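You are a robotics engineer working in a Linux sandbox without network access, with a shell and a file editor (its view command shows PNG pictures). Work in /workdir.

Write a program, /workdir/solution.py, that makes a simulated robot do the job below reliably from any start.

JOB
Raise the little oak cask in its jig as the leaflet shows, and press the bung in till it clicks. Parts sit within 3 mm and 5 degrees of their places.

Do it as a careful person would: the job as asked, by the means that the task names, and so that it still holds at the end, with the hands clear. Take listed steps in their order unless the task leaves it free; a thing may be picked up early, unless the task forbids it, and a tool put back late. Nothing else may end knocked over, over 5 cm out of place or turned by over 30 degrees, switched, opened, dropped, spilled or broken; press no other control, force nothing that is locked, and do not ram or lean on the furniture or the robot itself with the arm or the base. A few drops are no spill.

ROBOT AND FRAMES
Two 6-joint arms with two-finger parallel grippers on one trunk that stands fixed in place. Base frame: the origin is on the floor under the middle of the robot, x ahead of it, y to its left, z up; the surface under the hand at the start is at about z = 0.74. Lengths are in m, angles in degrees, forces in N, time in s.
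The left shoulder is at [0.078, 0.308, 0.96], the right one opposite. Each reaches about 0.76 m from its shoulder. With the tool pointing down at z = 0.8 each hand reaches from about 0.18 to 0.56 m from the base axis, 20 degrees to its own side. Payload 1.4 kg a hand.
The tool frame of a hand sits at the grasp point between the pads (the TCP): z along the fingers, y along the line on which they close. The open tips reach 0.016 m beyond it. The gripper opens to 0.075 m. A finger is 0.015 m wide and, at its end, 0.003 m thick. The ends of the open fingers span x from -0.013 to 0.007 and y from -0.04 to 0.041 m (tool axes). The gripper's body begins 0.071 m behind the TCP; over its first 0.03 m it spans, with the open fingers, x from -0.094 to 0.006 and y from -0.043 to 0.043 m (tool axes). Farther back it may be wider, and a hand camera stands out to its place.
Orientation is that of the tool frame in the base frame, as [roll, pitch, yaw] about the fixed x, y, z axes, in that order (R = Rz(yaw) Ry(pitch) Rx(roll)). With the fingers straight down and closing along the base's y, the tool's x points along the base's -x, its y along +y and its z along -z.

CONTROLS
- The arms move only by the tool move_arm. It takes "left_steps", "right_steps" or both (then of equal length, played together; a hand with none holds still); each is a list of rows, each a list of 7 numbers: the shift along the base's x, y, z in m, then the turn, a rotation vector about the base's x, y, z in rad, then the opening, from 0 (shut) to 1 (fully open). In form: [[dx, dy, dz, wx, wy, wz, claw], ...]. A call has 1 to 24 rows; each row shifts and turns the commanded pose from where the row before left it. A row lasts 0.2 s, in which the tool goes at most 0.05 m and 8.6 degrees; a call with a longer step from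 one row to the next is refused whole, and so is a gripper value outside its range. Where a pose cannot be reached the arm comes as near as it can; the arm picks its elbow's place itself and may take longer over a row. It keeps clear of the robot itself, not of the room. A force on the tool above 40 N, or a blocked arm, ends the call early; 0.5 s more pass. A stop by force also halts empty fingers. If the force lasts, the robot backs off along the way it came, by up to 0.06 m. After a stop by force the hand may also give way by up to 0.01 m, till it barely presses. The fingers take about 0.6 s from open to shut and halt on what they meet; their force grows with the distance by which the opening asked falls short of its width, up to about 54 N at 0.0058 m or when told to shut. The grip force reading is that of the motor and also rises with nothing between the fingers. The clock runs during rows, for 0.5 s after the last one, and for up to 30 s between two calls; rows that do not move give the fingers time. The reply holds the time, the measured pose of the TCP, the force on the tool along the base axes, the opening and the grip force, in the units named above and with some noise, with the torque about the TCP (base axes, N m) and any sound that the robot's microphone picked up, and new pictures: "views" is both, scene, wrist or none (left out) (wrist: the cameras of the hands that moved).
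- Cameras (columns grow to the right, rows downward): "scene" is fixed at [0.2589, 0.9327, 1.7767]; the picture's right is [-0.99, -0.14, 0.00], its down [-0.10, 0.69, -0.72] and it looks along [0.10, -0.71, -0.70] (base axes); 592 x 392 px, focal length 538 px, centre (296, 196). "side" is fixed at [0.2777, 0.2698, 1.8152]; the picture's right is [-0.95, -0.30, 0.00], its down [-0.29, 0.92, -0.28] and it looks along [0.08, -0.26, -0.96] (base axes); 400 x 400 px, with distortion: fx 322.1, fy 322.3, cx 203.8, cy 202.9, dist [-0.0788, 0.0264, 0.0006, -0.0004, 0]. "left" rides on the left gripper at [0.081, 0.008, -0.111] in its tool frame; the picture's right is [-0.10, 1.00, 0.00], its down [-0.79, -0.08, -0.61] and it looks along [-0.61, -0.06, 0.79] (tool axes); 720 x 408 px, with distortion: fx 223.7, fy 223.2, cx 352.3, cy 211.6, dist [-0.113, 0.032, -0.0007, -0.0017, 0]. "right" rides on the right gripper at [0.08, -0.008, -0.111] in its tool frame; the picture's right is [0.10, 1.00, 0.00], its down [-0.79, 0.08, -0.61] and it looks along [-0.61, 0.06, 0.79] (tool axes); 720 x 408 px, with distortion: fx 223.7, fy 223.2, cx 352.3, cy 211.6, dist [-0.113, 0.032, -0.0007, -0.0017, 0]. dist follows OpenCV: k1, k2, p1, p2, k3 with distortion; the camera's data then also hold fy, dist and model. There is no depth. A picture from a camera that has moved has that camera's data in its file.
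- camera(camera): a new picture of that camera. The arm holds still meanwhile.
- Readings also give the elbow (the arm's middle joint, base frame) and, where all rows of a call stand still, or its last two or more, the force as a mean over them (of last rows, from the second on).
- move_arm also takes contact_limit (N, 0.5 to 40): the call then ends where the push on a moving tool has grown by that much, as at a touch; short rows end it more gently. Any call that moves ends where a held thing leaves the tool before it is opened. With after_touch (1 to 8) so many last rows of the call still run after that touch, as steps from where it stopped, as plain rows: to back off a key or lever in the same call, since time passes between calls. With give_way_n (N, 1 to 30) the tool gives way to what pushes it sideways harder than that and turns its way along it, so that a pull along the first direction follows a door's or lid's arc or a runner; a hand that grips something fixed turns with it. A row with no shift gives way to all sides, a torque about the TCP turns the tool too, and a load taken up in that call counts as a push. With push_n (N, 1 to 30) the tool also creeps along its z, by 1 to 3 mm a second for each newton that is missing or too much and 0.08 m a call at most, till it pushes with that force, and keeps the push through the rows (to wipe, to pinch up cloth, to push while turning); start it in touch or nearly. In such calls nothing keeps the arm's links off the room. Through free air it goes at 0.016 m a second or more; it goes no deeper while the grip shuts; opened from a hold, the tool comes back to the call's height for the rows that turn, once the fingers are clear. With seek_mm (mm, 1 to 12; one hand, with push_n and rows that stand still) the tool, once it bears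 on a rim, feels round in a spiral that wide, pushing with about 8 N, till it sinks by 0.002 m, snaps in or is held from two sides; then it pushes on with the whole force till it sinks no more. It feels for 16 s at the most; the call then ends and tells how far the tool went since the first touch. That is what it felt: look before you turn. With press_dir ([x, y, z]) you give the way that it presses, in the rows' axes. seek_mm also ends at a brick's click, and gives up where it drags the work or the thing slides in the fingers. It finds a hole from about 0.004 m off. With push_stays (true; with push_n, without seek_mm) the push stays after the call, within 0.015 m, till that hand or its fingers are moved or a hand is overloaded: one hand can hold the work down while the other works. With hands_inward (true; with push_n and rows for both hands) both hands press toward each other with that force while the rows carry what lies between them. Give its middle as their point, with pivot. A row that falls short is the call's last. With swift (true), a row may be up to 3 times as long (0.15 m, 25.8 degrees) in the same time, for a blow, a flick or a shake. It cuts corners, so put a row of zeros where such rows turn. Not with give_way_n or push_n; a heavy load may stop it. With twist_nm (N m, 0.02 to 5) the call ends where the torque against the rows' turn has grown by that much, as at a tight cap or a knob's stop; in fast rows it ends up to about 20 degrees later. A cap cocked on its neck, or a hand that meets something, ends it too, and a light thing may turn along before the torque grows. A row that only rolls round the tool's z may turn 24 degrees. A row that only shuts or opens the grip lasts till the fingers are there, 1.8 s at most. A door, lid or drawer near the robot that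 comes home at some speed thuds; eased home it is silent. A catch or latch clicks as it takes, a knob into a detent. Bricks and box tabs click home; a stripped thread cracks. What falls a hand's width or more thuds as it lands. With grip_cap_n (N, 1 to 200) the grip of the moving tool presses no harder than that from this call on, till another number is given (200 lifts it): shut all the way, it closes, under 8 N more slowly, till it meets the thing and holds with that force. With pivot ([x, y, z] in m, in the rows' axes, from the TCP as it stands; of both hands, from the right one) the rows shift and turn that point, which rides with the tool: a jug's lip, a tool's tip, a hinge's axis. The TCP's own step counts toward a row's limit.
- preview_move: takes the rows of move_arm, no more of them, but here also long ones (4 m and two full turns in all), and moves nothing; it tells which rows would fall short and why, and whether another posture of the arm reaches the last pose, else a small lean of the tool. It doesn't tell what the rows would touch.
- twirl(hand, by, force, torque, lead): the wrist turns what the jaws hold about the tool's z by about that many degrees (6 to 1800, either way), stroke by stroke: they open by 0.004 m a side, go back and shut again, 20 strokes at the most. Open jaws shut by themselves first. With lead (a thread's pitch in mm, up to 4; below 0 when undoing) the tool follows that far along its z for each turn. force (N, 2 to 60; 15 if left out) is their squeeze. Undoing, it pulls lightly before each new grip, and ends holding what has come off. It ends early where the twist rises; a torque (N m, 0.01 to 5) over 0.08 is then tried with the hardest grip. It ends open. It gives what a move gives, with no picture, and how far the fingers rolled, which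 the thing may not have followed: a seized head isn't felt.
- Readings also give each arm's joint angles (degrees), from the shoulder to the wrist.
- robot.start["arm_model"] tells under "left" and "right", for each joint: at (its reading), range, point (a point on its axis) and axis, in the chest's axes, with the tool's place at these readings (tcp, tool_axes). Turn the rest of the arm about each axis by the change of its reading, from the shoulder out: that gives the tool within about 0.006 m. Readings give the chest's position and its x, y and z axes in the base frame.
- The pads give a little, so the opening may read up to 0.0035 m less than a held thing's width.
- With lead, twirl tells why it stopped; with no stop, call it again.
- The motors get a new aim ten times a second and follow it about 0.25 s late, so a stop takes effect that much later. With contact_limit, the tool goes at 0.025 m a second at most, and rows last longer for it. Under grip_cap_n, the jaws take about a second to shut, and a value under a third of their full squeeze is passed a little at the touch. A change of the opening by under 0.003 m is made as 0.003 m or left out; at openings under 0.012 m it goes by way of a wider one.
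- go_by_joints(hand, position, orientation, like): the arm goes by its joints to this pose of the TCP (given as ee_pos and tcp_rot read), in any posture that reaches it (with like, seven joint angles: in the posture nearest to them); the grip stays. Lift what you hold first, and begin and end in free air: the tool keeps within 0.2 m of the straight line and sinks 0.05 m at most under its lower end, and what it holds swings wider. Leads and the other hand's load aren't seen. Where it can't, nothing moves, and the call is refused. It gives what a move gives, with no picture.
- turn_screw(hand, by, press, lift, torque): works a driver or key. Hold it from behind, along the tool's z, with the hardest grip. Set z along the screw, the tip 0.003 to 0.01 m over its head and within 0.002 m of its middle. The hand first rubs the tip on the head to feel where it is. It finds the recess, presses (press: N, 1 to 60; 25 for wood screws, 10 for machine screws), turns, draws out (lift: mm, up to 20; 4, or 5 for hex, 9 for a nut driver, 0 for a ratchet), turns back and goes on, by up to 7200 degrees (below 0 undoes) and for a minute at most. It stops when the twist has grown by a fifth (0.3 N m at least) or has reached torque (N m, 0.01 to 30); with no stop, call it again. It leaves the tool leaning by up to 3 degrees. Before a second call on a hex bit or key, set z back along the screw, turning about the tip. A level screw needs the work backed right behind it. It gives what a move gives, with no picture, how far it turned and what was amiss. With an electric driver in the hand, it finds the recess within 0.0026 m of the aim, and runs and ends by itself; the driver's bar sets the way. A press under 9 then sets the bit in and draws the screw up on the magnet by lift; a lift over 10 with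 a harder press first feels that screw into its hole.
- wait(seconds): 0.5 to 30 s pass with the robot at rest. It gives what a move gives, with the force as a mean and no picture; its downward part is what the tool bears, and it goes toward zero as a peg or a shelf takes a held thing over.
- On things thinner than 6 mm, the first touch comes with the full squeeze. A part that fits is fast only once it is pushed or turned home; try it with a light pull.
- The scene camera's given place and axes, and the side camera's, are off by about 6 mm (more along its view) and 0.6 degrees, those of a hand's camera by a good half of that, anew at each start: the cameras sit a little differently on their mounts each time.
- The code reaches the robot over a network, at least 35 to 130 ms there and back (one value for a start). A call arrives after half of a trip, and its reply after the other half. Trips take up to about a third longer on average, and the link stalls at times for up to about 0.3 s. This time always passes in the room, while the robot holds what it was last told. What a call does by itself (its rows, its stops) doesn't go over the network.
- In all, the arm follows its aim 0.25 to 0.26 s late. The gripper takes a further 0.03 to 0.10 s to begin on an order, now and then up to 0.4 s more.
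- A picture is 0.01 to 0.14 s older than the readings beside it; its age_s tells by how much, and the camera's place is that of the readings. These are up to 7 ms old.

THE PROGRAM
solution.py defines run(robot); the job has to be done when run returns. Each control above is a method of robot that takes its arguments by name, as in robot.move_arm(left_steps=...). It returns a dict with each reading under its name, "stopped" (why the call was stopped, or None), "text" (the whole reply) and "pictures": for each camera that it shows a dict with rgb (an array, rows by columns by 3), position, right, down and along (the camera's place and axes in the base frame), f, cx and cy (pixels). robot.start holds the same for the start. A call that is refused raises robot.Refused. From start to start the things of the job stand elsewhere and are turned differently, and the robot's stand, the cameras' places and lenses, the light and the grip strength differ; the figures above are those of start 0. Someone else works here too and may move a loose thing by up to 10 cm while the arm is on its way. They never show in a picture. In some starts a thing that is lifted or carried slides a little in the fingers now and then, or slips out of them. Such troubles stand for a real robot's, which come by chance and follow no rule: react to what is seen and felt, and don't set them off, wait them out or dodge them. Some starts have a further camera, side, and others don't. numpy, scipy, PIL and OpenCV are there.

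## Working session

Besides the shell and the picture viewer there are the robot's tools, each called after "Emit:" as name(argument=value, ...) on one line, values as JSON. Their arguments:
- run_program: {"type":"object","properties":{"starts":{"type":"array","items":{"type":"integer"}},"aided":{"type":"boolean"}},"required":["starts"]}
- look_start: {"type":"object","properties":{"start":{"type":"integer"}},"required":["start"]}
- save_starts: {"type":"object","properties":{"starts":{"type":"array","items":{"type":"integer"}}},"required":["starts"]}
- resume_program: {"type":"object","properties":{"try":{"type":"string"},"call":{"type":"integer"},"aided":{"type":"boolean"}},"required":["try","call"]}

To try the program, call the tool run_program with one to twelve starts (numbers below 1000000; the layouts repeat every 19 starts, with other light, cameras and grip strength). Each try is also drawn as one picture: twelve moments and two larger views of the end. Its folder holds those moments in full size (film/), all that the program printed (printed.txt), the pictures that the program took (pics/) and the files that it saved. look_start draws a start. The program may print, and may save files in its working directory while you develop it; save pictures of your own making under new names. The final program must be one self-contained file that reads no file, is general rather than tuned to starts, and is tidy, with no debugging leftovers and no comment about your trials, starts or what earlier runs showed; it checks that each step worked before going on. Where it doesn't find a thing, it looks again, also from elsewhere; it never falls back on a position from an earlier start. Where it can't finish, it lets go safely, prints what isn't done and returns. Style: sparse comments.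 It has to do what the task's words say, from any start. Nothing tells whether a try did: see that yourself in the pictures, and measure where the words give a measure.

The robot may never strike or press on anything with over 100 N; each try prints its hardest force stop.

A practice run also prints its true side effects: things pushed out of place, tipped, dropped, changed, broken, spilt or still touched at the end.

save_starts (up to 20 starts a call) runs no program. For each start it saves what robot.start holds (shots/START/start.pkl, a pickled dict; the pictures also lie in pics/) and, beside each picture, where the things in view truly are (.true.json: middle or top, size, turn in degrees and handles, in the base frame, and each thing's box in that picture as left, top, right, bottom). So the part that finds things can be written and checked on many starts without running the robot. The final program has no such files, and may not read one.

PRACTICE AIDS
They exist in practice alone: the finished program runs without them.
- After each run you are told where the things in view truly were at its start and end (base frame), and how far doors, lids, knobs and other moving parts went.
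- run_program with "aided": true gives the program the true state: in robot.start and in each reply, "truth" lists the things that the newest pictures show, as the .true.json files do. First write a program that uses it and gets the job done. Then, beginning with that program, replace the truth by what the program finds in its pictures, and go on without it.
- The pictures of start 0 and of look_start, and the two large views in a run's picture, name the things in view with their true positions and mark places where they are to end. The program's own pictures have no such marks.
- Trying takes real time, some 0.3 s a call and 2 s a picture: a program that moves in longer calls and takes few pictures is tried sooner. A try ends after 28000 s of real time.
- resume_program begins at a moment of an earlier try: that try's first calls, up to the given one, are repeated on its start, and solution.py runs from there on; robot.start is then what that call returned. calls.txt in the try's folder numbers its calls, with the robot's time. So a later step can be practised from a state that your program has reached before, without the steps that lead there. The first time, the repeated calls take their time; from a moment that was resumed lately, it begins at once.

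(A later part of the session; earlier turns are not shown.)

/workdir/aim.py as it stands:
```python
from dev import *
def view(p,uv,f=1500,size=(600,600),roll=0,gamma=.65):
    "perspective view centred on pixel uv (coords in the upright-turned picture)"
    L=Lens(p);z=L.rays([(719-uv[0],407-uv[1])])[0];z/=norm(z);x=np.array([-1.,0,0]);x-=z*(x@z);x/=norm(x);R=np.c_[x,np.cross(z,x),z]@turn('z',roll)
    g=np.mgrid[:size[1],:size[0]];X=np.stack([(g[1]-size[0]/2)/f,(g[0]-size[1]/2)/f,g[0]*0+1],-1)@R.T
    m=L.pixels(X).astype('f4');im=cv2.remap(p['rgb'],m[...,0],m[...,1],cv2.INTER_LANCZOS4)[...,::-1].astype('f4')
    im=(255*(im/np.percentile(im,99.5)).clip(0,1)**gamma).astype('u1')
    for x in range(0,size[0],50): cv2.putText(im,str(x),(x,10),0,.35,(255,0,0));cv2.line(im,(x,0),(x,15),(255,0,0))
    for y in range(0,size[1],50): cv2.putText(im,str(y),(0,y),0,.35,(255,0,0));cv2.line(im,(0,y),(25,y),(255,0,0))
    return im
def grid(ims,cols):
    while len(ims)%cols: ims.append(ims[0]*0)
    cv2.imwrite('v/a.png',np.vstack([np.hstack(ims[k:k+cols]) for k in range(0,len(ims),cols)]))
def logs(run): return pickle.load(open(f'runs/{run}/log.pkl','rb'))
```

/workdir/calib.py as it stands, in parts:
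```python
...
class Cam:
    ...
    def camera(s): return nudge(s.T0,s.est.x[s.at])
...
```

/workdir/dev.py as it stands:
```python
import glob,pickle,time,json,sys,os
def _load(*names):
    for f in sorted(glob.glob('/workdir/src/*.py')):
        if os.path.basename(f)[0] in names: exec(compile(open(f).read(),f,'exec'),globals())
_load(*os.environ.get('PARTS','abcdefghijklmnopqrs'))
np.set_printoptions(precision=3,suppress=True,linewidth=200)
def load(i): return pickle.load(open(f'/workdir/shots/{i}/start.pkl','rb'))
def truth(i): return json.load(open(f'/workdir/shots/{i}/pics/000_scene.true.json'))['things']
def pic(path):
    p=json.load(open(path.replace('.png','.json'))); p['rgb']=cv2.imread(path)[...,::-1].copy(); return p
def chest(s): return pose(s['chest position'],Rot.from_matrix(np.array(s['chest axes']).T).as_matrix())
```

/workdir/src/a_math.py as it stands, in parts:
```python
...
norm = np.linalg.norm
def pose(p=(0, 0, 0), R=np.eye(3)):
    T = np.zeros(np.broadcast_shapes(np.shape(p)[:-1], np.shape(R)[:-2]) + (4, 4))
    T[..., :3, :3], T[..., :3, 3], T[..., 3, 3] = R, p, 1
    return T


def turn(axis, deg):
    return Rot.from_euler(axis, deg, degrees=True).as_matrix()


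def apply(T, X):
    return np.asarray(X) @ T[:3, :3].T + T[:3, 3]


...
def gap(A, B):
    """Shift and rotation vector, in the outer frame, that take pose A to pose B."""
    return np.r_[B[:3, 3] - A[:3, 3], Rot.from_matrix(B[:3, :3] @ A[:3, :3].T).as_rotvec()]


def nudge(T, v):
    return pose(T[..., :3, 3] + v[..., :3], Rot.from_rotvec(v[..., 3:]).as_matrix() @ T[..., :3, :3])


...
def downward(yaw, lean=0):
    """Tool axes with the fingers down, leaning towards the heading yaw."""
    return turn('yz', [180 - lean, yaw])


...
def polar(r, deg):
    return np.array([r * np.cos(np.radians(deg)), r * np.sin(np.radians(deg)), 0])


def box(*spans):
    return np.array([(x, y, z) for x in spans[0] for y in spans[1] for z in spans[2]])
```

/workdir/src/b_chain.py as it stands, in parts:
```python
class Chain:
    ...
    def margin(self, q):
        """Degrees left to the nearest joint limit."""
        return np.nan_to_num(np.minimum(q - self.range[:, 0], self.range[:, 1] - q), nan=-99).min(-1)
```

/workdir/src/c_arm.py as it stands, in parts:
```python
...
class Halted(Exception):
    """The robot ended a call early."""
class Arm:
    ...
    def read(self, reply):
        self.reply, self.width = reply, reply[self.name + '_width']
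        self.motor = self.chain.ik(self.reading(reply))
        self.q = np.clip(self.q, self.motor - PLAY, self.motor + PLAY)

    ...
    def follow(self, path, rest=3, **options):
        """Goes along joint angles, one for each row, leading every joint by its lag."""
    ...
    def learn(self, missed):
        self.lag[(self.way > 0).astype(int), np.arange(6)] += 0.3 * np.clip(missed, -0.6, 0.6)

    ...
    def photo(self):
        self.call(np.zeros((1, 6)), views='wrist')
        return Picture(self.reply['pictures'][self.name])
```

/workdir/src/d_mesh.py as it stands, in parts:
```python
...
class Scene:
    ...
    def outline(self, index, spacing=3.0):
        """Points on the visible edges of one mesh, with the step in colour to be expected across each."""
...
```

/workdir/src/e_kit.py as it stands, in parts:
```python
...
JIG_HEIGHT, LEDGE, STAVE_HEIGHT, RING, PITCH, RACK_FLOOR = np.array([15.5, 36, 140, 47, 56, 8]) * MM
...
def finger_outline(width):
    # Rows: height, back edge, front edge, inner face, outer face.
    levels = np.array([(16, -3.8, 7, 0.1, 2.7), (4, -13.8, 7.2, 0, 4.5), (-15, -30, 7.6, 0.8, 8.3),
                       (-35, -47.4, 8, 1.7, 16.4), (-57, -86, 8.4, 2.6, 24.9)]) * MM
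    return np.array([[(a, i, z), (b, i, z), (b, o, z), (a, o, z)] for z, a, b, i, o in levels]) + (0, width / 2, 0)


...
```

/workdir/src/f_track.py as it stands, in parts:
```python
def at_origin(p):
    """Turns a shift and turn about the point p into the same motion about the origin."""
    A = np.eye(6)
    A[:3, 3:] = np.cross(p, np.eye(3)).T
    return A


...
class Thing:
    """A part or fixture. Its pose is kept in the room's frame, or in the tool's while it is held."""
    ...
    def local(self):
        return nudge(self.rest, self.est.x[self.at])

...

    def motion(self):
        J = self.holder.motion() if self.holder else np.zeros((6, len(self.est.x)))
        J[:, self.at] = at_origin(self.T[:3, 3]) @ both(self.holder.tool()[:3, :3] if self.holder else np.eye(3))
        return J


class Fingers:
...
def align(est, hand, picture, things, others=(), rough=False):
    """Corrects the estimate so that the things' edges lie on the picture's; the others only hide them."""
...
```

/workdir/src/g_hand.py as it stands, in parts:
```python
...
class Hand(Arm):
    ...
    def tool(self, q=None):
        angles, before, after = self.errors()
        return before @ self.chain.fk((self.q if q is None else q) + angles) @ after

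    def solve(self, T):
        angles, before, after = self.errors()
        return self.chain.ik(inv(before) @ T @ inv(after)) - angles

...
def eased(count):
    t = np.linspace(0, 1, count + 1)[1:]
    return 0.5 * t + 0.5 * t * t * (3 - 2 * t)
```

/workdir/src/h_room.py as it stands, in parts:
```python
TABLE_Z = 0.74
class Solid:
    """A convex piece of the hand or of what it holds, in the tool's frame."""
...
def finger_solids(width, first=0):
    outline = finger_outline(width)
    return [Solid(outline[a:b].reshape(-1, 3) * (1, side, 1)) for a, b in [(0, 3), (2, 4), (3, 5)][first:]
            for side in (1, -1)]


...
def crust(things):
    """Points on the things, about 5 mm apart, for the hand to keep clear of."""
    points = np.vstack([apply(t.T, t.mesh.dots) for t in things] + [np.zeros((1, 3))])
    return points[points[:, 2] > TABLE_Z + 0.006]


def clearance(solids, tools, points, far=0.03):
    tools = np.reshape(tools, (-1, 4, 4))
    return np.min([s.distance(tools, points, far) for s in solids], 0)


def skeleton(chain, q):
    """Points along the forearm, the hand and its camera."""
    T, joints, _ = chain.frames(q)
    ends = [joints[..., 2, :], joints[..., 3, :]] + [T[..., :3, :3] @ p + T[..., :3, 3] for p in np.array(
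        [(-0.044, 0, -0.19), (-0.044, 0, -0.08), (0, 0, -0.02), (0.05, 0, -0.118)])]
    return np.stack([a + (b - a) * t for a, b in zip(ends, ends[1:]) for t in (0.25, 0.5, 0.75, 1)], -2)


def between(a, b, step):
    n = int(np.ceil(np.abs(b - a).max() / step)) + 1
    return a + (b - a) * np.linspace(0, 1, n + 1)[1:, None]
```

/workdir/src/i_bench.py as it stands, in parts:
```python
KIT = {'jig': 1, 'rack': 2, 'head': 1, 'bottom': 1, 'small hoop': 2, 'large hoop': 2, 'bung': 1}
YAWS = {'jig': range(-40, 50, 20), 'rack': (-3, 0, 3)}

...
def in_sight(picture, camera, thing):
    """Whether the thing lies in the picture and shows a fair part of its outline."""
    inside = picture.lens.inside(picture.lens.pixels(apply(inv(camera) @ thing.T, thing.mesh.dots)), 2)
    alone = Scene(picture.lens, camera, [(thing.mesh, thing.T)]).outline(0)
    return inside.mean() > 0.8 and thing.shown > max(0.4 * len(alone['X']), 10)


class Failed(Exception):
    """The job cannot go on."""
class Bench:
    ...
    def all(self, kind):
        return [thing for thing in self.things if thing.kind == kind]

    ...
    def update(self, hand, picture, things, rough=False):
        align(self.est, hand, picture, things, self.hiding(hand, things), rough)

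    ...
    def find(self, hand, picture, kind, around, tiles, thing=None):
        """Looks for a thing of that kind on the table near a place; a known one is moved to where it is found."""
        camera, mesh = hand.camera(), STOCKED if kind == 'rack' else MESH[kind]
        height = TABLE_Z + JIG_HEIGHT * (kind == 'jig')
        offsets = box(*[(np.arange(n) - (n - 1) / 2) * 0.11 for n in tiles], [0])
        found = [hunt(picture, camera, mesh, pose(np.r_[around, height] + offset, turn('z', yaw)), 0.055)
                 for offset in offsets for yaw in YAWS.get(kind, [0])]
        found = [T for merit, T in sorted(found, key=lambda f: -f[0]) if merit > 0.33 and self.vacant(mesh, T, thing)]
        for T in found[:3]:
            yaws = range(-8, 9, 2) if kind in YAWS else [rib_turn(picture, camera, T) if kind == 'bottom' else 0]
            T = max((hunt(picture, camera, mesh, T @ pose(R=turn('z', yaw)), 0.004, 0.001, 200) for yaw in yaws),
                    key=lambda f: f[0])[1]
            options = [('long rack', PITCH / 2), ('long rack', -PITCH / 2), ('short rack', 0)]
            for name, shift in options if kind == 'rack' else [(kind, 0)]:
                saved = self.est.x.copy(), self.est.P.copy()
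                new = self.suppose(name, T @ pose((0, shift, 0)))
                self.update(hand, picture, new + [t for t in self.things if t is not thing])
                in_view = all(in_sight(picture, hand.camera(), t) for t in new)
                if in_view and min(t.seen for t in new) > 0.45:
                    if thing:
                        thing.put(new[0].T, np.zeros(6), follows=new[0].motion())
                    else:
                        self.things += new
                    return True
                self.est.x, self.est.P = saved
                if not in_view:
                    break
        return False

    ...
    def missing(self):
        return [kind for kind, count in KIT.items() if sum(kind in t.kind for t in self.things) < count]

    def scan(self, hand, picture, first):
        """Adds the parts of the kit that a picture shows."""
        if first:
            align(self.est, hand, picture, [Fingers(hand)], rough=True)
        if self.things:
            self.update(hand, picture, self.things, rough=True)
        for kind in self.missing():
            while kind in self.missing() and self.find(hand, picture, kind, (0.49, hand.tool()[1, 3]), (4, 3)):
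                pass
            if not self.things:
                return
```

```bash
cd /workdir && python3 - <<'E'
s=open('src/f_track.py').read()
s=s.replace('''    def motion(self):
        J = self.holder''','''    def shake(self, sigma, pivot=None):
        """Allows for its having moved: about its origin, or about a point given in the frame that it is kept in."""
        B = at_origin(np.zeros(3) if pivot is None else pivot - self.local[:3, 3]) * sigma
        self.est.P[self.at, self.at] += B @ B.T

    def motion(self):
        J = self.holder''')
open('src/f_track.py','w').write(s)
s=open('src/i_bench.py').read()
s=s.replace("if in_view and min(t.seen for t in new) > 0.45:","if in_view and min(t.seen for t in new) > (0.45 if kind == 'rack' else 0.6):")
s=s.replace('''            self.update(hand, picture, self.things, rough=True)
''','''            self.update(hand, picture, self.things, rough=True)
            self.things = [t for t in self.things
                           if t.kind not in LOOSE or t.seen > 0.3 or not in_sight(picture, hand.camera(), t)]
''').replace("YAWS = {","LOOSE = ('head', 'bottom', 'small hoop', 'large hoop', 'bung')\nYAWS = {")
open('src/i_bench.py','w').write(s)
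E
cat > src/j_move.py <<'E'
ROOM = 0.018


def grasp(top, yaw, lean, depth):
    """Tool pose with the pads centred on the point top and reaching that far below it."""
    corners = finger_outline(0)[:3, :2][[2, 1, 0, 0, 1, 2], [0, 0, 0, 1, 1, 1]] @ downward(0, lean).T
    edge = np.vstack([np.linspace(a, b, 30) for a, b in zip(corners, corners[1:])])
    level = edge[:, 2].min() + depth
    touching = edge[edge[:, 2] <= level, 0]
    return pose(top, turn('z', yaw)) @ pose((-(touching.min() + touching.max()) / 2, 0, -level), downward(0, lean))


class Mover(Bench):
    """Plans and makes the moves through free air."""

    def obstacles(self, but=None):
        return crust([t for t in self.things if t is not but and not t.holder])

    def strain(self, hand, tools, width, points, tight=0.005):
        """How awkward each tool pose is: near the end of the arm's reach or near things. Infinite if it cannot be."""
        shape, tools = tools.shape[:-2], tools.reshape(-1, 4, 4)
        q = hand.solve(tools)
        slack = np.nan_to_num([(hand.chain.margin(q) - 2) / 10, (q[:, 2] - 19) / 20, (78 - abs(q[:, 4] - 90)) / 25,
                               q[:, 0] * 0 + 1, q[:, 0] * 0 + 1], nan=-1)
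        ok = slack.min(0) > 0
        if ok.any():
            slack[3, ok] = clearance(finger_solids(width), tools[ok], points, tight) / tight
            slack[4, ok] = (clearance(hand.body, tools[ok], points, 0.02) - 0.004) / 0.014
        cost = (np.maximum(1 - slack, 0) ** 2).sum(0) + 0.05 * ((q[:, 4] - 90) ** 2 + 0.3 * q[:, 5] ** 2) / 50 ** 2
        return np.where(slack.min(0) > 0, cost, np.inf).reshape(shape)

    def route(self, hand, goal):
        """Postures to pass through so that the hand and its load keep clear of everything."""
        solids = hand.body + finger_solids(max(hand.width, hand.opening))
        if hand.held:
            solids.append(Solid(apply(hand.held.local, hand.held.mesh.dots)))
        points, other = self.obstacles(), self.other(hand)
        bones, ends, rng = skeleton(other.chain, other.q), np.array([hand.q, goal]), np.random.default_rng(0)

        def room(path):
            apart = cdist(skeleton(hand.chain, path).reshape(-1, 3), bones).reshape(len(path), -1).min(1)
            return np.minimum(clearance(solids, hand.tool(path), points, ROOM + 0.002), apart - 0.11)

        def free(a, b):
            path = between(a, b, 1.5)
            need = (at_ends - 0.002 + 0.0007 * np.abs(path[:, None] - ends).max(2)).min(1)
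            return (room(path) > np.minimum(need, ROOM)).all()

        def exits(q):
            moves = rng.uniform(-1, 1, (120, 6)) * [0.09, 0.08, 0.08, 0.25, 0.25, 0.25] + [-0.06, 0, 0.07, 0, 0, 0]
            tools = nudge(hand.tool(q), moves * rng.uniform(0.3, 1.3, (120, 1)))
            near = hand.solve(tools)
            near = near[(hand.chain.margin(near) > 3) & (near[:, 2] > 20) & (tools[:, 0, 3] > 0.24)]
            return [q] + [via for via in near[room(near) > ROOM][:24] if free(q, via)] if len(near) else [q]

        at_ends = room(ends)
        if free(*ends):
            return ends
        outs, ins = exits(ends[0]), exits(ends[1])
        ways = sorted((np.array([ends[0], a, b, ends[1]]) for a in outs for b in ins),
                      key=lambda way: norm(np.diff(way, axis=0) * [2, 2, 1.5, 1, 1, 0.5], axis=1).sum())
        for way in ways[:250]:
            if free(way[1], way[2]):
                return way
        raise Halted('no clear way')

    def travel(self, hand, T, **options):
        goal = hand.solve(T)
        if hand.chain.margin(goal) < 1:
            raise Halted('a pose was out of reach')
        way, path = self.route(hand, goal), []
        for a, b in zip(way, way[1:]):
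            if np.abs(b - a).max() > 0:
                length = norm(np.diff(hand.tool(between(a, b, 3))[:, :3, 3], axis=0), axis=1).sum()
                path += list(a + (b - a) * eased(int(max(length / 0.028, np.abs(b - a).max() / 5.5)) + 3)[:, None])
        if path:
            hand.learn(hand.follow(path, **options))

    def park(self, hand):
        shoulder = hand.chain.point[0]
        T = pose(shoulder + (0.25, 0.4 * shoulder[1], 0.1), downward(60 * shoulder[1], 12))
        if norm(gap(hand.tool(), T)[:3]) > 0.05:
            self.travel(hand, T, rest=0)

    def view(self, hand, at, distance, heading=0, elevation=60):
        """Goes to where the hand's camera has a clear sight of a point, from about that direction."""
        options = box(np.arange(-90, 91, 10), np.arange(35, 86, 5), (12, 20, 28), np.array([0.85, 1, 1.15]) * distance)
        tools = np.array([pose(at - d * downward(h, 90 - e)[:, 2], downward(h, 90 - e - up)) for h, e, up, d in options])
        tools = tools @ pose(-hand.mount[:3, 3])
        wanted = (((options - (heading, elevation, 20, distance)) / (60, 25, 25, 0.4 * distance)) ** 2).sum(1)
        cost = wanted + self.strain(hand, tools, OPEN, self.obstacles(), 0.025)
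        self.travel(hand, tools[cost.argmin()])

    def survey(self):
        """Looks the table over till the whole kit is found, from other sides where the first looks do not do."""
        for hand in self.left, self.right:
            self.park(hand)
        for turn_by, elevation, x in (0, 62, 0.45), (20, 72, 0.5), (-20, 60, 0.4), (0, 80, 0.58):
            for hand, places in (self.right, (-0.06, -0.26, -0.44)), (self.left, (0.02, 0.18, 0.33)):
                for y in places:
                    heading = turn_by + 90 * (y - hand.chain.point[0, 1])
                    self.view(hand, np.array([x, y, TABLE_Z]), 0.42, heading, elevation)
                    self.scan(hand, hand.photo())
                self.park(hand)
            if not self.missing():
                return
        raise Failed('could not find: ' + ', '.join(self.missing()))
E
python3 - <<'E'
s=open('/workdir/src/j_move.py').read()
s=s.replace('''skeleton(other.chain, other.q), np.array''','''skeleton(other.chain, other.q), np.array''').replace('''    corners = finger_outline(0)[:3, :2][[2, 1, 0, 0, 1, 2], [0, 0, 0, 1, 1, 1]] @ downward(0, lean).T
''','''    outline = finger_outline(0)
    corners = np.r_[outline[2::-1, 0], outline[:3, 1]] @ downward(0, lean).T
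''').replace("options = box(np.arange(-90, 91, 10), np.arange(35, 86, 5), (12, 20, 28), np.array([0.85, 1, 1.15]) * distance)","options = box(range(-90, 91, 10), range(35, 86, 5), (12, 20, 28), np.array([0.85, 1, 1.15]) * distance)")
open('/workdir/src/j_move.py','w').write(s)
s=open('/workdir/src/a_math.py').read()
s=s.replace("    return np.array([(x, y, z) for x in spans[0] for y in spans[1] for z in spans[2]])",'''    """All combinations of the values."""
    return np.stack(np.meshgrid(*spans, indexing='ij'), -1).reshape(-1, len(spans))''')
open('/workdir/src/a_math.py','w').write(s)
s=open('/workdir/src/i_bench.py').read()
s=s.replace("def scan(self, hand, picture, first):","def scan(self, hand, picture):").replace('''        if first:
            align(self.est, hand, picture, [Fingers(hand)], rough=True)
''','''        align(self.est, hand, picture, [Fingers(hand)], rough=True)
''')
open('/workdir/src/i_bench.py','w').write(s)
E
cat > world.py <<'E'
# a Mover filled from the truth, for planning tests
from aim import *
class R:
    def __init__(s,st): s.start=st
YS=[.092,.148,.204,.26,.316,-.192,-.248,-.304,-.36]
def make(i,cls=None,robot=None,dx=0,j4=0,j6=0):
    b=(cls or Mover)(robot or R(load(i)));z=np.zeros(6)
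    b.things=[Thing(b.est,'jig',pose((.5405,-.05,.7555)),z),Thing(b.est,'long rack',pose((.5094,.204,.74)),z),Thing(b.est,'short rack',pose((.5094,-.276,.74)),z)]+[Thing(b.est,'stave',pose((.5104,y,.748),turn('z',180)),z) for y in YS]
    b.things+=[Thing(b.est,t['name'].replace('cask ',''),pose((*t['centre'][:2],.74),turn('z',t['yaw']+90)),z) for t in truth(i) if 'stave' not in t['name']]
    for h in b.left,b.right:
        b.est.x[h.stand][:]=[dx,0,-.001,0,-.015,0];b.est.x[h.offset][:]=[0,.7,0,j4,0,j6]
    return b
E
cat > t1.py <<'E'
from world import *
for dx,j4,j6 in[(0,0,0),(-.022,-5.6,0),(.012,3,-4)]:
  b=make(0,dx=dx,j4=j4,j6=j6);jig=b.things[0].T;print('dx',dx)
  staves=b.all('stave');pts=b.obstacles();leans=range(10,55,4)
  for hand in b.left,b.right:
    for side in(90,-90):
      G=np.array([grasp((-.0006,0,.14),side,l,.013) for l in leans]);print(hand.name,side,list(leans))
      f=lambda c:' '.join('  . ' if v>9 else '%4.1f'%v for v in c)
      for s in staves:
        p=b.obstacles(s);c0=b.strain(hand,s.T@G,.022,p);c1=np.min([b.strain(hand,s.T@pose((0,0,.055),turn('x',t))@G,.009,p) for t in(0,5,-5)],0)
        if np.isfinite(c0+c1).any(): print('  pick %.2f'%s.T[1,3],f(np.maximum(c0,c1)))
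      for az in(20,60,-20,-60,260,100,140,220,180):
        S=jig@pose(polar(RING,az),turn('z',az));c0=b.strain(hand,S@G,.02,pts);c1=np.min([b.strain(hand,S@pose((0,0,.06),turn('x',t))@G,.009,pts) for t in(0,)],0)
        if np.isfinite(c0).any(): print('  slot %4d'%az,f(c0),'|',f(c1))
E
python3 t1.py
```

```text
dx 0
left 90 [10, 14, 18, 22, 26, 30, 34, 38, 42, 46, 50, 54]
  pick 0.09   .    .   0.6  0.2  0.0  0.1  0.0  0.1  0.1  0.4   .    . 
  pick 0.15   .   0.6  0.3  0.2  0.1  0.1  0.1  0.1  0.1  0.4   .    . 
  pick 0.20  0.7  0.6  0.5  0.4  0.3  0.3  0.2  0.2  0.1  0.2  0.3  0.5
  pick 0.26  0.9  0.9  0.8  0.8  0.7  0.7  0.7  0.8  0.8  1.0   .    . 
  pick 0.32  0.9  1.0   .    .    .    .    .    .    .    .    .    . 
  slot  260   .    .    .    .    .    .    .    .   0.0  0.0  0.0  0.0 |   .    .    .    .    .    .    .    .    .   0.4  0.0  0.0
  slot  220   .    .    .    .    .   0.2  0.0  0.0  0.0  0.0  0.0  0.0 |   .    .    .    .    .    .    .   0.0  0.0  0.0  0.0  0.0
  slot  180   .    .    .    .    .    .   0.1  0.0  0.0  0.1  0.6   .  |   .    .    .    .    .    .    .    .   0.1  0.0  0.0  0.1
left -90 [10, 14, 18, 22, 26, 30, 34, 38, 42, 46, 50, 54]
  pick 0.26  0.9   .    .    .    .    .    .    .    .    .    .    . 
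  pick 0.32  0.9  0.9  0.9  0.9  1.0  1.1   .    .    .    .    .    . 
  slot   20   .    .    .    .    .    .    .    .    .   0.1  0.3  0.8 |   .    .    .    .    .    .    .    .    .    .   0.7  0.0
  slot   60   .    .    .    .    .   0.9  0.0  0.0  0.0  0.0  0.0  0.0 |   .    .    .    .    .    .    .   0.0  0.0  0.0  0.0  0.0
  slot  100   .    .    .    .    .   0.3  0.0  0.0  0.0  0.0  0.0  0.0 |   .    .    .    .    .    .    .   0.2  0.0  0.0  0.0  0.0
right 90 [10, 14, 18, 22, 26, 30, 34, 38, 42, 46, 50, 54]
  pick -0.25  1.0   .    .    .    .    .    .    .    .    .    .    . 
  pick -0.30  0.9  0.9  1.0  1.0   .    .    .    .    .    .    .    . 
  pick -0.36  0.8  0.7  0.7  0.7  0.6  0.5  0.5  0.4  0.4  0.5   .    . 
  slot  -20   .    .    .    .    .    .   0.7  0.0  0.0  0.0  0.3  0.8 |   .    .    .    .    .    .    .    .   0.5  0.0  0.0  0.0
  slot  -60   .    .    .   0.0  0.0  0.0  0.0  0.0  0.0  0.0  0.0  0.0 |   .    .    .    .   0.7  0.0  0.0  0.0  0.0  0.0  0.0  0.0
  slot  260   .   0.7  0.0  0.0  0.0  0.0  0.0  0.0  0.0  0.0  0.0  0.0 |   .    .    .   0.4  0.0  0.0  0.0  0.0  0.0  0.0  0.0  0.0
  slot  220   .   0.7  0.3  0.2  0.1  0.1  0.1  0.1  0.1  0.1  0.1  0.1 |   .    .    .    .    .    .    .    .    .    .    .    . 
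right -90 [10, 14, 18, 22, 26, 30, 34, 38, 42, 46, 50, 54]
  pick 0.09   .    .    .    .    .    .    .    .    .   0.1  0.1  0.0
  pick 0.15   .    .    .    .    .    .    .    .    .    .    .   0.2
  pick -0.19  0.7  0.6  0.4  0.3  0.2  0.2  0.1  0.1  0.1  0.4   .    . 
  pick -0.25  0.8  0.8  0.8  0.7  0.6  0.6  0.6  0.6  0.6  0.6  0.7  0.9
  pick -0.30  0.9  0.9  1.0   .    .    .    .    .    .    .    .    . 
  pick -0.36  1.0   .    .    .    .    .    .    .    .    .    .    . 
  slot   60   .    .    .    .    .    .    .    .    .    .   0.3  0.1 |   .    .    .    .    .    .    .    .    .    .    .    . 
  slot  100   .    .    .    .   0.0  0.0  0.0  0.0  0.0  0.0  0.0  0.0 |   .    .    .    .    .   0.5  0.0  0.0  0.0  0.0  0.0  0.0
  slot  140   .    .   0.0  0.0  0.0  0.0  0.0  0.0  0.0  0.0  0.0  0.0 |   .    .    .    .   0.0  0.0  0.0  0.0  0.0  0.0  0.0  0.0
  slot  180   .   0.2  0.0  0.0  0.0  0.0  0.0  0.0  0.1  0.1  0.6   .  |   .    .    .    .   0.7  0.1  0.0  0.0  0.1  0.1  0.1  0.1
dx -0.022
left 90 [10, 14, 18, 22, 26, 30, 34, 38, 42, 46, 50, 54]
  pick 0.09   .    .    .    .    .    .   0.5  0.2  0.1  0.4   .    . 
  pick 0.15   .    .    .    .    .    .    .   0.8  0.6  0.4   .    . 
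  slot  260   .    .    .    .    .    .    .    .    .   0.0  0.0  0.0 |   .    .    .    .    .    .    .    .    .    .   0.3  0.0
  slot  220   .    .    .    .    .    .   0.1  0.0  0.0  0.0  0.0  0.0 |   .    .    .    .    .    .    .    .   0.0  0.0  0.0  0.0
  slot  180   .    .    .    .    .    .    .   0.8  0.0  0.1  0.6   .  |   .    .    .    .    .    .    .    .    .    .   0.1  0.1
left -90 [10, 14, 18, 22, 26, 30, 34, 38, 42, 46, 50, 54]
  slot   20   .    .    .    .    .    .    .    .    .    .   1.0  0.8 |   .    .    .    .    .    .    .    .    .    .    .    . 
  slot   60   .    .    .    .    .    .    .   0.0  0.0  0.0  0.0  0.0 |   .    .    .    .    .    .    .    .   0.0  0.0  0.0  0.0
  slot  100   .    .    .    .    .    .   0.8  0.0  0.0  0.0  0.0  0.0 |   .    .    .    .    .    .    .    .   0.3  0.0  0.0  0.0
right 90 [10, 14, 18, 22, 26, 30, 34, 38, 42, 46, 50, 54]
  slot  -20   .    .    .    .    .    .    .    .   0.3  0.0  0.3  0.8 |   .    .    .    .    .    .    .    .    .    .   0.1  0.0
  slot  -60   .    .    .    .   0.1  0.0  0.0  0.0  0.0  0.0  0.0  0.0 |   .    .    .    .    .    .   0.0  0.0  0.0  0.0  0.0  0.0
  slot  260   .    .    .   0.0  0.0  0.0  0.0  0.0  0.0  0.0  0.0  0.0 |   .    .    .    .   1.7  0.0  0.0  0.0  0.0  0.0  0.0  0.0
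  slot  220   .    .    .    .    .    .    .   0.9  0.6  0.4  0.3  0.2 |   .    .    .    .    .    .    .    .    .    .    .    . 
right -90 [10, 14, 18, 22, 26, 30, 34, 38, 42, 46, 50, 54]
  pick 0.09   .    .    .    .    .    .    .    .    .    .   0.6  0.1
  slot  100   .    .    .    .    .   0.0  0.0  0.0  0.0  0.0  0.0  0.0 |   .    .    .    .    .    .   0.6  0.0  0.0  0.0  0.0  0.0
  slot  140   .    .    .   0.1  0.0  0.0  0.0  0.0  0.0  0.0  0.0  0.0 |   .    .    .    .    .   0.0  0.0  0.0  0.0  0.0  0.0  0.0
  slot  180   .    .    .   0.9  0.1  0.0  0.0  0.0  0.1  0.1  0.6   .  |   .    .    .    .    .    .    .   0.3  0.1  0.1  0.1  0.1
dx 0.012
left 90 [10, 14, 18, 22, 26, 30, 34, 38, 42, 46, 50, 54]
  pick 0.09  0.7  0.2  0.0  0.0  0.0  0.0  0.0  0.1  0.1  0.4   .    . 
  pick 0.15  0.1  0.0  0.0  0.0  0.0  0.0  0.1  0.1  0.1  0.4   .    . 
  pick 0.20  0.1  0.1  0.1  0.0  0.0  0.1  0.1  0.1  0.1  0.2  0.3  0.5
  pick 0.26  0.1  0.1  0.1  0.1  0.1  0.1  0.1  0.1  0.2  0.2  0.3  0.4
  pick 0.32  0.2  0.2  0.2  0.3  0.4  0.5  0.7  1.0   .    .    .    . 
  slot  260   .    .    .    .    .    .    .   0.5  0.0  0.0  0.0  0.0 |   .    .    .    .    .    .    .    .    .   0.0  0.0  0.0
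  slot  220   .    .    .    .    .   0.0  0.0  0.0  0.0  0.0  0.0  0.0 |   .    .    .    .    .    .   0.1  0.0  0.0  0.0  0.0  0.0
  slot  180   .    .    .    .    .   0.1  0.0  0.0  0.0  0.1  0.6   .  |   .    .    .    .    .    .    .   0.2  0.0  0.0  0.0  0.1
left -90 [10, 14, 18, 22, 26, 30, 34, 38, 42, 46, 50, 54]
  pick 0.15  0.8   .    .    .    .    .    .    .    .    .    .    . 
  pick 0.20  0.3  0.6  0.9   .    .    .    .    .    .    .    .    . 
  pick 0.26  0.2  0.3  0.4  0.5  0.7  1.0   .    .    .    .    .    . 
  pick 0.32  0.2  0.2  0.2  0.2  0.2  0.2  0.3  0.4  0.5  0.7   .    . 
  slot   20   .    .    .    .    .    .    .    .   0.2  0.0  0.3  0.8 |   .    .    .    .    .    .    .    .    .    .   0.0  0.0
  slot   60   .    .    .    .    .   0.0  0.0  0.0  0.0  0.0  0.0  0.0 |   .    .    .    .    .    .   0.3  0.0  0.0  0.0  0.0  0.0
  slot  100   .    .    .    .   0.8  0.0  0.0  0.0  0.0  0.0  0.0  0.0 |   .    .    .    .    .    .   0.7  0.0  0.0  0.0  0.0  0.0
right 90 [10, 14, 18, 22, 26, 30, 34, 38, 42, 46, 50, 54]
  pick -0.19  0.4  0.7   .    .    .    .    .    .    .    .    .    . 
  pick -0.25  0.2  0.3  0.4  0.6  0.9   .    .    .    .    .    .    . 
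  pick -0.30  0.2  0.2  0.2  0.2  0.3  0.3  0.4  0.5  0.7  1.0   .    . 
  pick -0.36  0.1  0.1  0.1  0.1  0.1  0.1  0.1  0.1  0.1  0.4   .    . 
  slot  -20   .    .    .    .    .   0.9  0.0  0.0  0.0  0.0  0.3  0.8 |   .    .    .    .    .    .    .   0.8  0.0  0.0  0.0  0.0
  slot  -60   .    .   0.4  0.0  0.0  0.0  0.0  0.0  0.0  0.0  0.0  0.0 |   .    .    .    .   0.0  0.0  0.0  0.0  0.0  0.0  0.0  0.0
  slot  260   .   0.0  0.0  0.0  0.0  0.0  0.0  0.0  0.0  0.0  0.0  0.0 |   .    .    .   0.0  0.0  0.0  0.0  0.0  0.0  0.0  0.0  0.0
  slot  220  0.1  0.0  0.0  0.1  0.1  0.1  0.1  0.1  0.1  0.1  0.1  0.1 |   .    .    .    .    .    .    .   1.0  0.7  0.6  0.5  0.5
right -90 [10, 14, 18, 22, 26, 30, 34, 38, 42, 46, 50, 54]
  pick 0.09   .    .    .    .    .    .    .    .   0.1  0.0  0.0  0.0
  pick 0.15   .    .    .    .    .    .    .    .    .    .   0.3  0.0
  pick -0.19  0.1  0.1  0.0  0.0  0.0  0.1  0.1  0.1  0.1  0.4   .    . 
  pick -0.25  0.1  0.1  0.1  0.1  0.1  0.1  0.1  0.1  0.1  0.2  0.2  0.4
  pick -0.30  0.2  0.2  0.2  0.2  0.3  0.4  0.5  0.7  0.9   .    .    . 
  pick -0.36  0.2  0.3  0.5  0.7  1.0   .    .    .    .    .    .    . 
  slot   60   .    .    .    .    .    .    .    .    .   0.3  0.1  0.1 |   .    .    .    .    .    .    .    .    .    .    .    . 
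  slot  100   .    .    .   0.3  0.0  0.0  0.0  0.0  0.0  0.0  0.0  0.0 |   .    .    .    .    .   0.0  0.0  0.0  0.0  0.0  0.0  0.0
  slot  140   .   0.3  0.0  0.0  0.0  0.0  0.0  0.0  0.0  0.0  0.0  0.0 |   .    .    .   0.0  0.0  0.0  0.0  0.0  0.0  0.0  0.0  0.0
  slot  220  0.6   .    .    .    .    .    .    .    .    .    .    .  |   .    .    .    .    .    .    .    .    .    .    .    . 
  slot  180  0.0  0.0  0.0  0.0  0.0  0.0  0.0  0.0  0.1  0.1  0.6   .  |   .    .    .   0.3  0.0  0.0  0.0  0.0  0.1  0.1  0.1  0.1
```

```bash
cd /workdir && ls -la . src && cat mk.py dev.py world.py t1.py
```

```text
.:
total 1656
drwxr-xr-x  9 agent agent    4096 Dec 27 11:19 .
drwxr-xr-x 22 root  root     4096 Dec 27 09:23 ..
-rw-r--r--  1 agent agent    1066 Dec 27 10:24 aim.py
-rw-r--r--  1 agent agent    3802 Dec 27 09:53 ba.py
-rw-r--r--  1 agent agent    2430 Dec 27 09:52 ba0.py
-rw-r--r--  1 agent agent    8080 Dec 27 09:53 ba1.pkl
-rw-r--r--  1 agent agent     879 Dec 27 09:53 ba1.py
-rw-r--r--  1 agent agent    8312 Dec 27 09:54 ba2.pkl
-rw-r--r--  1 agent agent    1135 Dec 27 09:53 ba2.py
-rw-r--r--  1 agent agent    8606 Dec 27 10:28 bah.pkl
-rw-r--r--  1 agent agent    4852 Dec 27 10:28 bah.py
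-rw-r--r--  1 agent agent    3276 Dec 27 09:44 base.py
-rw-r--r--  1 agent agent    2725 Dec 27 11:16 c1.txt
-rw-r--r--  1 agent agent    2719 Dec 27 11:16 c2.txt
-rw-r--r--  1 agent agent    1672 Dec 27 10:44 cal2.py
-rw-r--r--  1 agent agent   45018 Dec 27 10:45 cal_1.pkl
-rw-r--r--  1 agent agent   45018 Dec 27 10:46 cal_12.pkl
-rw-r--r--  1 agent agent   45018 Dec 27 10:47 cal_14.pkl
-rw-r--r--  1 agent agent   45018 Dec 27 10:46 cal_2.pkl
-rw-r--r--  1 agent agent   45018 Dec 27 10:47 cal_3.pkl
-rw-r--r--  1 agent agent   45018 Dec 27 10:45 cal_9.pkl
-rw-r--r--  1 agent agent    2723 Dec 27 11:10 calib.py
-rw-r--r--  1 agent agent     568 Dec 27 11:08 calib0.py
-rw-r--r--  1 agent agent 1190816 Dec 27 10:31 colour.pkl
-rw-r--r--  1 agent agent     712 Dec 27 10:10 dev.py
drwxr-xr-x  2 agent agent    4096 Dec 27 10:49 exp
-rw-r--r--  1 agent agent     754 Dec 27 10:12 fake.py
-rw-r--r--  1 agent agent    3004 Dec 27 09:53 geo.py
-rw-r--r--  1 agent agent    2687 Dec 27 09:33 lib.py
-rw-r--r--  1 agent agent     200 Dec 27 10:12 mk.py
-rw-r--r--  1 agent agent     847 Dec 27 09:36 mont.py
drwxr-xr-x  2 agent agent    4096 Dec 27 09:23 pics
-rw-r--r--  1 agent agent    1202 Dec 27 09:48 plot.py
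-rw-r--r--  1 agent agent    7202 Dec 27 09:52 poses.pkl
-rw-r--r--  1 agent agent     722 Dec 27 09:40 rect.py
drwxr-xr-x 18 agent agent    4096 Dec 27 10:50 runs
drwxr-xr-x 21 agent agent    4096 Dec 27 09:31 shots
-rw-r--r--  1 agent agent     943 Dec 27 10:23 shots.py
-rw-r--r--  1 agent agent   24497 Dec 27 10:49 solution.py
drwxr-xr-x  2 agent agent    4096 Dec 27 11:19 src
drwxr-xr-x  3 agent agent    4096 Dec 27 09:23 start0
-rw-r--r--  1 agent agent     967 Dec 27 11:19 t1.py
-rw-r--r--  1 agent agent    2084 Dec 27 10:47 t2.py
-rw-r--r--  1 agent agent    1456 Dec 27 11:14 t3.py
drwxr-xr-x  2 agent agent    4096 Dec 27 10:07 v
-rw-r--r--  1 agent agent    9464 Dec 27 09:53 vis.py
-rw-r--r--  1 agent agent     794 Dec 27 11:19 world.py
-rw-r--r--  1 agent agent    1147 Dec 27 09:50 zoom.py
-rw-r--r--  1 agent agent    1456 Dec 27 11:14 zv.py

src:
total 76
drwxr-xr-x 2 agent agent  4096 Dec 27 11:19 .
drwxr-xr-x 9 agent agent  4096 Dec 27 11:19 ..
-rw-r--r-- 1 agent agent  1450 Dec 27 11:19 a_math.py
-rw-r--r-- 1 agent agent  3711 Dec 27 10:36 b_chain.py
-rw-r--r-- 1 agent agent  4114 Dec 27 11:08 c_arm.py
-rw-r--r-- 1 agent agent 10583 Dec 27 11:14 d_mesh.py
-rw-r--r-- 1 agent agent  3421 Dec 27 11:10 e_kit.py
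-rw-r--r-- 1 agent agent  7990 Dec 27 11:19 f_track.py
-rw-r--r-- 1 agent agent  4556 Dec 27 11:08 g_hand.py
-rw-r--r-- 1 agent agent  2352 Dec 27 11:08 h_room.py
-rw-r--r-- 1 agent agent  5571 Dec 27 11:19 i_bench.py
-rw-r--r-- 1 agent agent  5782 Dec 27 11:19 j_move.py
import sys,glob
# mk.py letters extra files...
fs=[f for f in sorted(glob.glob('src/*.py')) if f[4] in sys.argv[1]]+sys.argv[2:]
open('solution.py','w').write('\n\n'.join(open(f).read() for f in fs))
import glob,pickle,time,json,sys,os
def _load(*names):
    for f in sorted(glob.glob('/workdir/src/*.py')):
        if os.path.basename(f)[0] in names: exec(compile(open(f).read(),f,'exec'),globals())
_load(*os.environ.get('PARTS','abcdefghijklmnopqrs'))
np.set_printoptions(precision=3,suppress=True,linewidth=200)
def load(i): return pickle.load(open(f'/workdir/shots/{i}/start.pkl','rb'))
def truth(i): return json.load(open(f'/workdir/shots/{i}/pics/000_scene.true.json'))['things']
def pic(path):
    p=json.load(open(path.replace('.png','.json'))); p['rgb']=cv2.imread(path)[...,::-1].copy(); return p
def chest(s): return pose(s['chest position'],Rot.from_matrix(np.array(s['chest axes']).T).as_matrix())
# a Mover filled from the truth, for planning tests
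from aim import *
class R:
    def __init__(s,st): s.start=st
YS=[.092,.148,.204,.26,.316,-.192,-.248,-.304,-.36]
def make(i,cls=None,robot=None,dx=0,j4=0,j6=0):
    b=(cls or Mover)(robot or R(load(i)));z=np.zeros(6)
    b.things=[Thing(b.est,'jig',pose((.5405,-.05,.7555)),z),Thing(b.est,'long rack',pose((.5094,.204,.74)),z),Thing(b.est,'short rack',pose((.5094,-.276,.74)),z)]+[Thing(b.est,'stave',pose((.5104,y,.748),turn('z',180)),z) for y in YS]
    b.things+=[Thing(b.est,t['name'].replace('cask ',''),pose((*t['centre'][:2],.74),turn('z',t['yaw']+90)),z) for t in truth(i) if 'stave' not in t['name']]
    for h in b.left,b.right:
        b.est.x[h.stand][:]=[dx,0,-.001,0,-.015,0];b.est.x[h.offset][:]=[0,.7,0,j4,0,j6]
    return b
from world import *
for dx,j4,j6 in[(0,0,0),(-.022,-5.6,0),(.012,3,-4)]:
  b=make(0,dx=dx,j4=j4,j6=j6);jig=b.things[0].T;print('dx',dx)
  staves=b.all('stave');pts=b.obstacles();leans=range(10,55,4)
  for hand in b.left,b.right:
    for side in(90,-90):
      G=np.array([grasp((-.0006,0,.14),side,l,.013) for l in leans]);print(hand.name,side,list(leans))
      f=lambda c:' '.join('  . ' if v>9 else '%4.1f'%v for v in c)
      for s in staves:
        p=b.obstacles(s);c0=b.strain(hand,s.T@G,.022,p);c1=np.min([b.strain(hand,s.T@pose((0,0,.055),turn('x',t))@G,.009,p) for t in(0,5,-5)],0)
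        if np.isfinite(c0+c1).any(): print('  pick %.2f'%s.T[1,3],f(np.maximum(c0,c1)))
      for az in(20,60,-20,-60,260,100,140,220,180):
        S=jig@pose(polar(RING,az),turn('z',az));c0=b.strain(hand,S@G,.02,pts);c1=np.min([b.strain(hand,S@pose((0,0,.06),turn('x',t))@G,.009,pts) for t in(0,)],0)
        if np.isfinite(c0).any(): print('  slot %4d'%az,f(c0),'|',f(c1))
```

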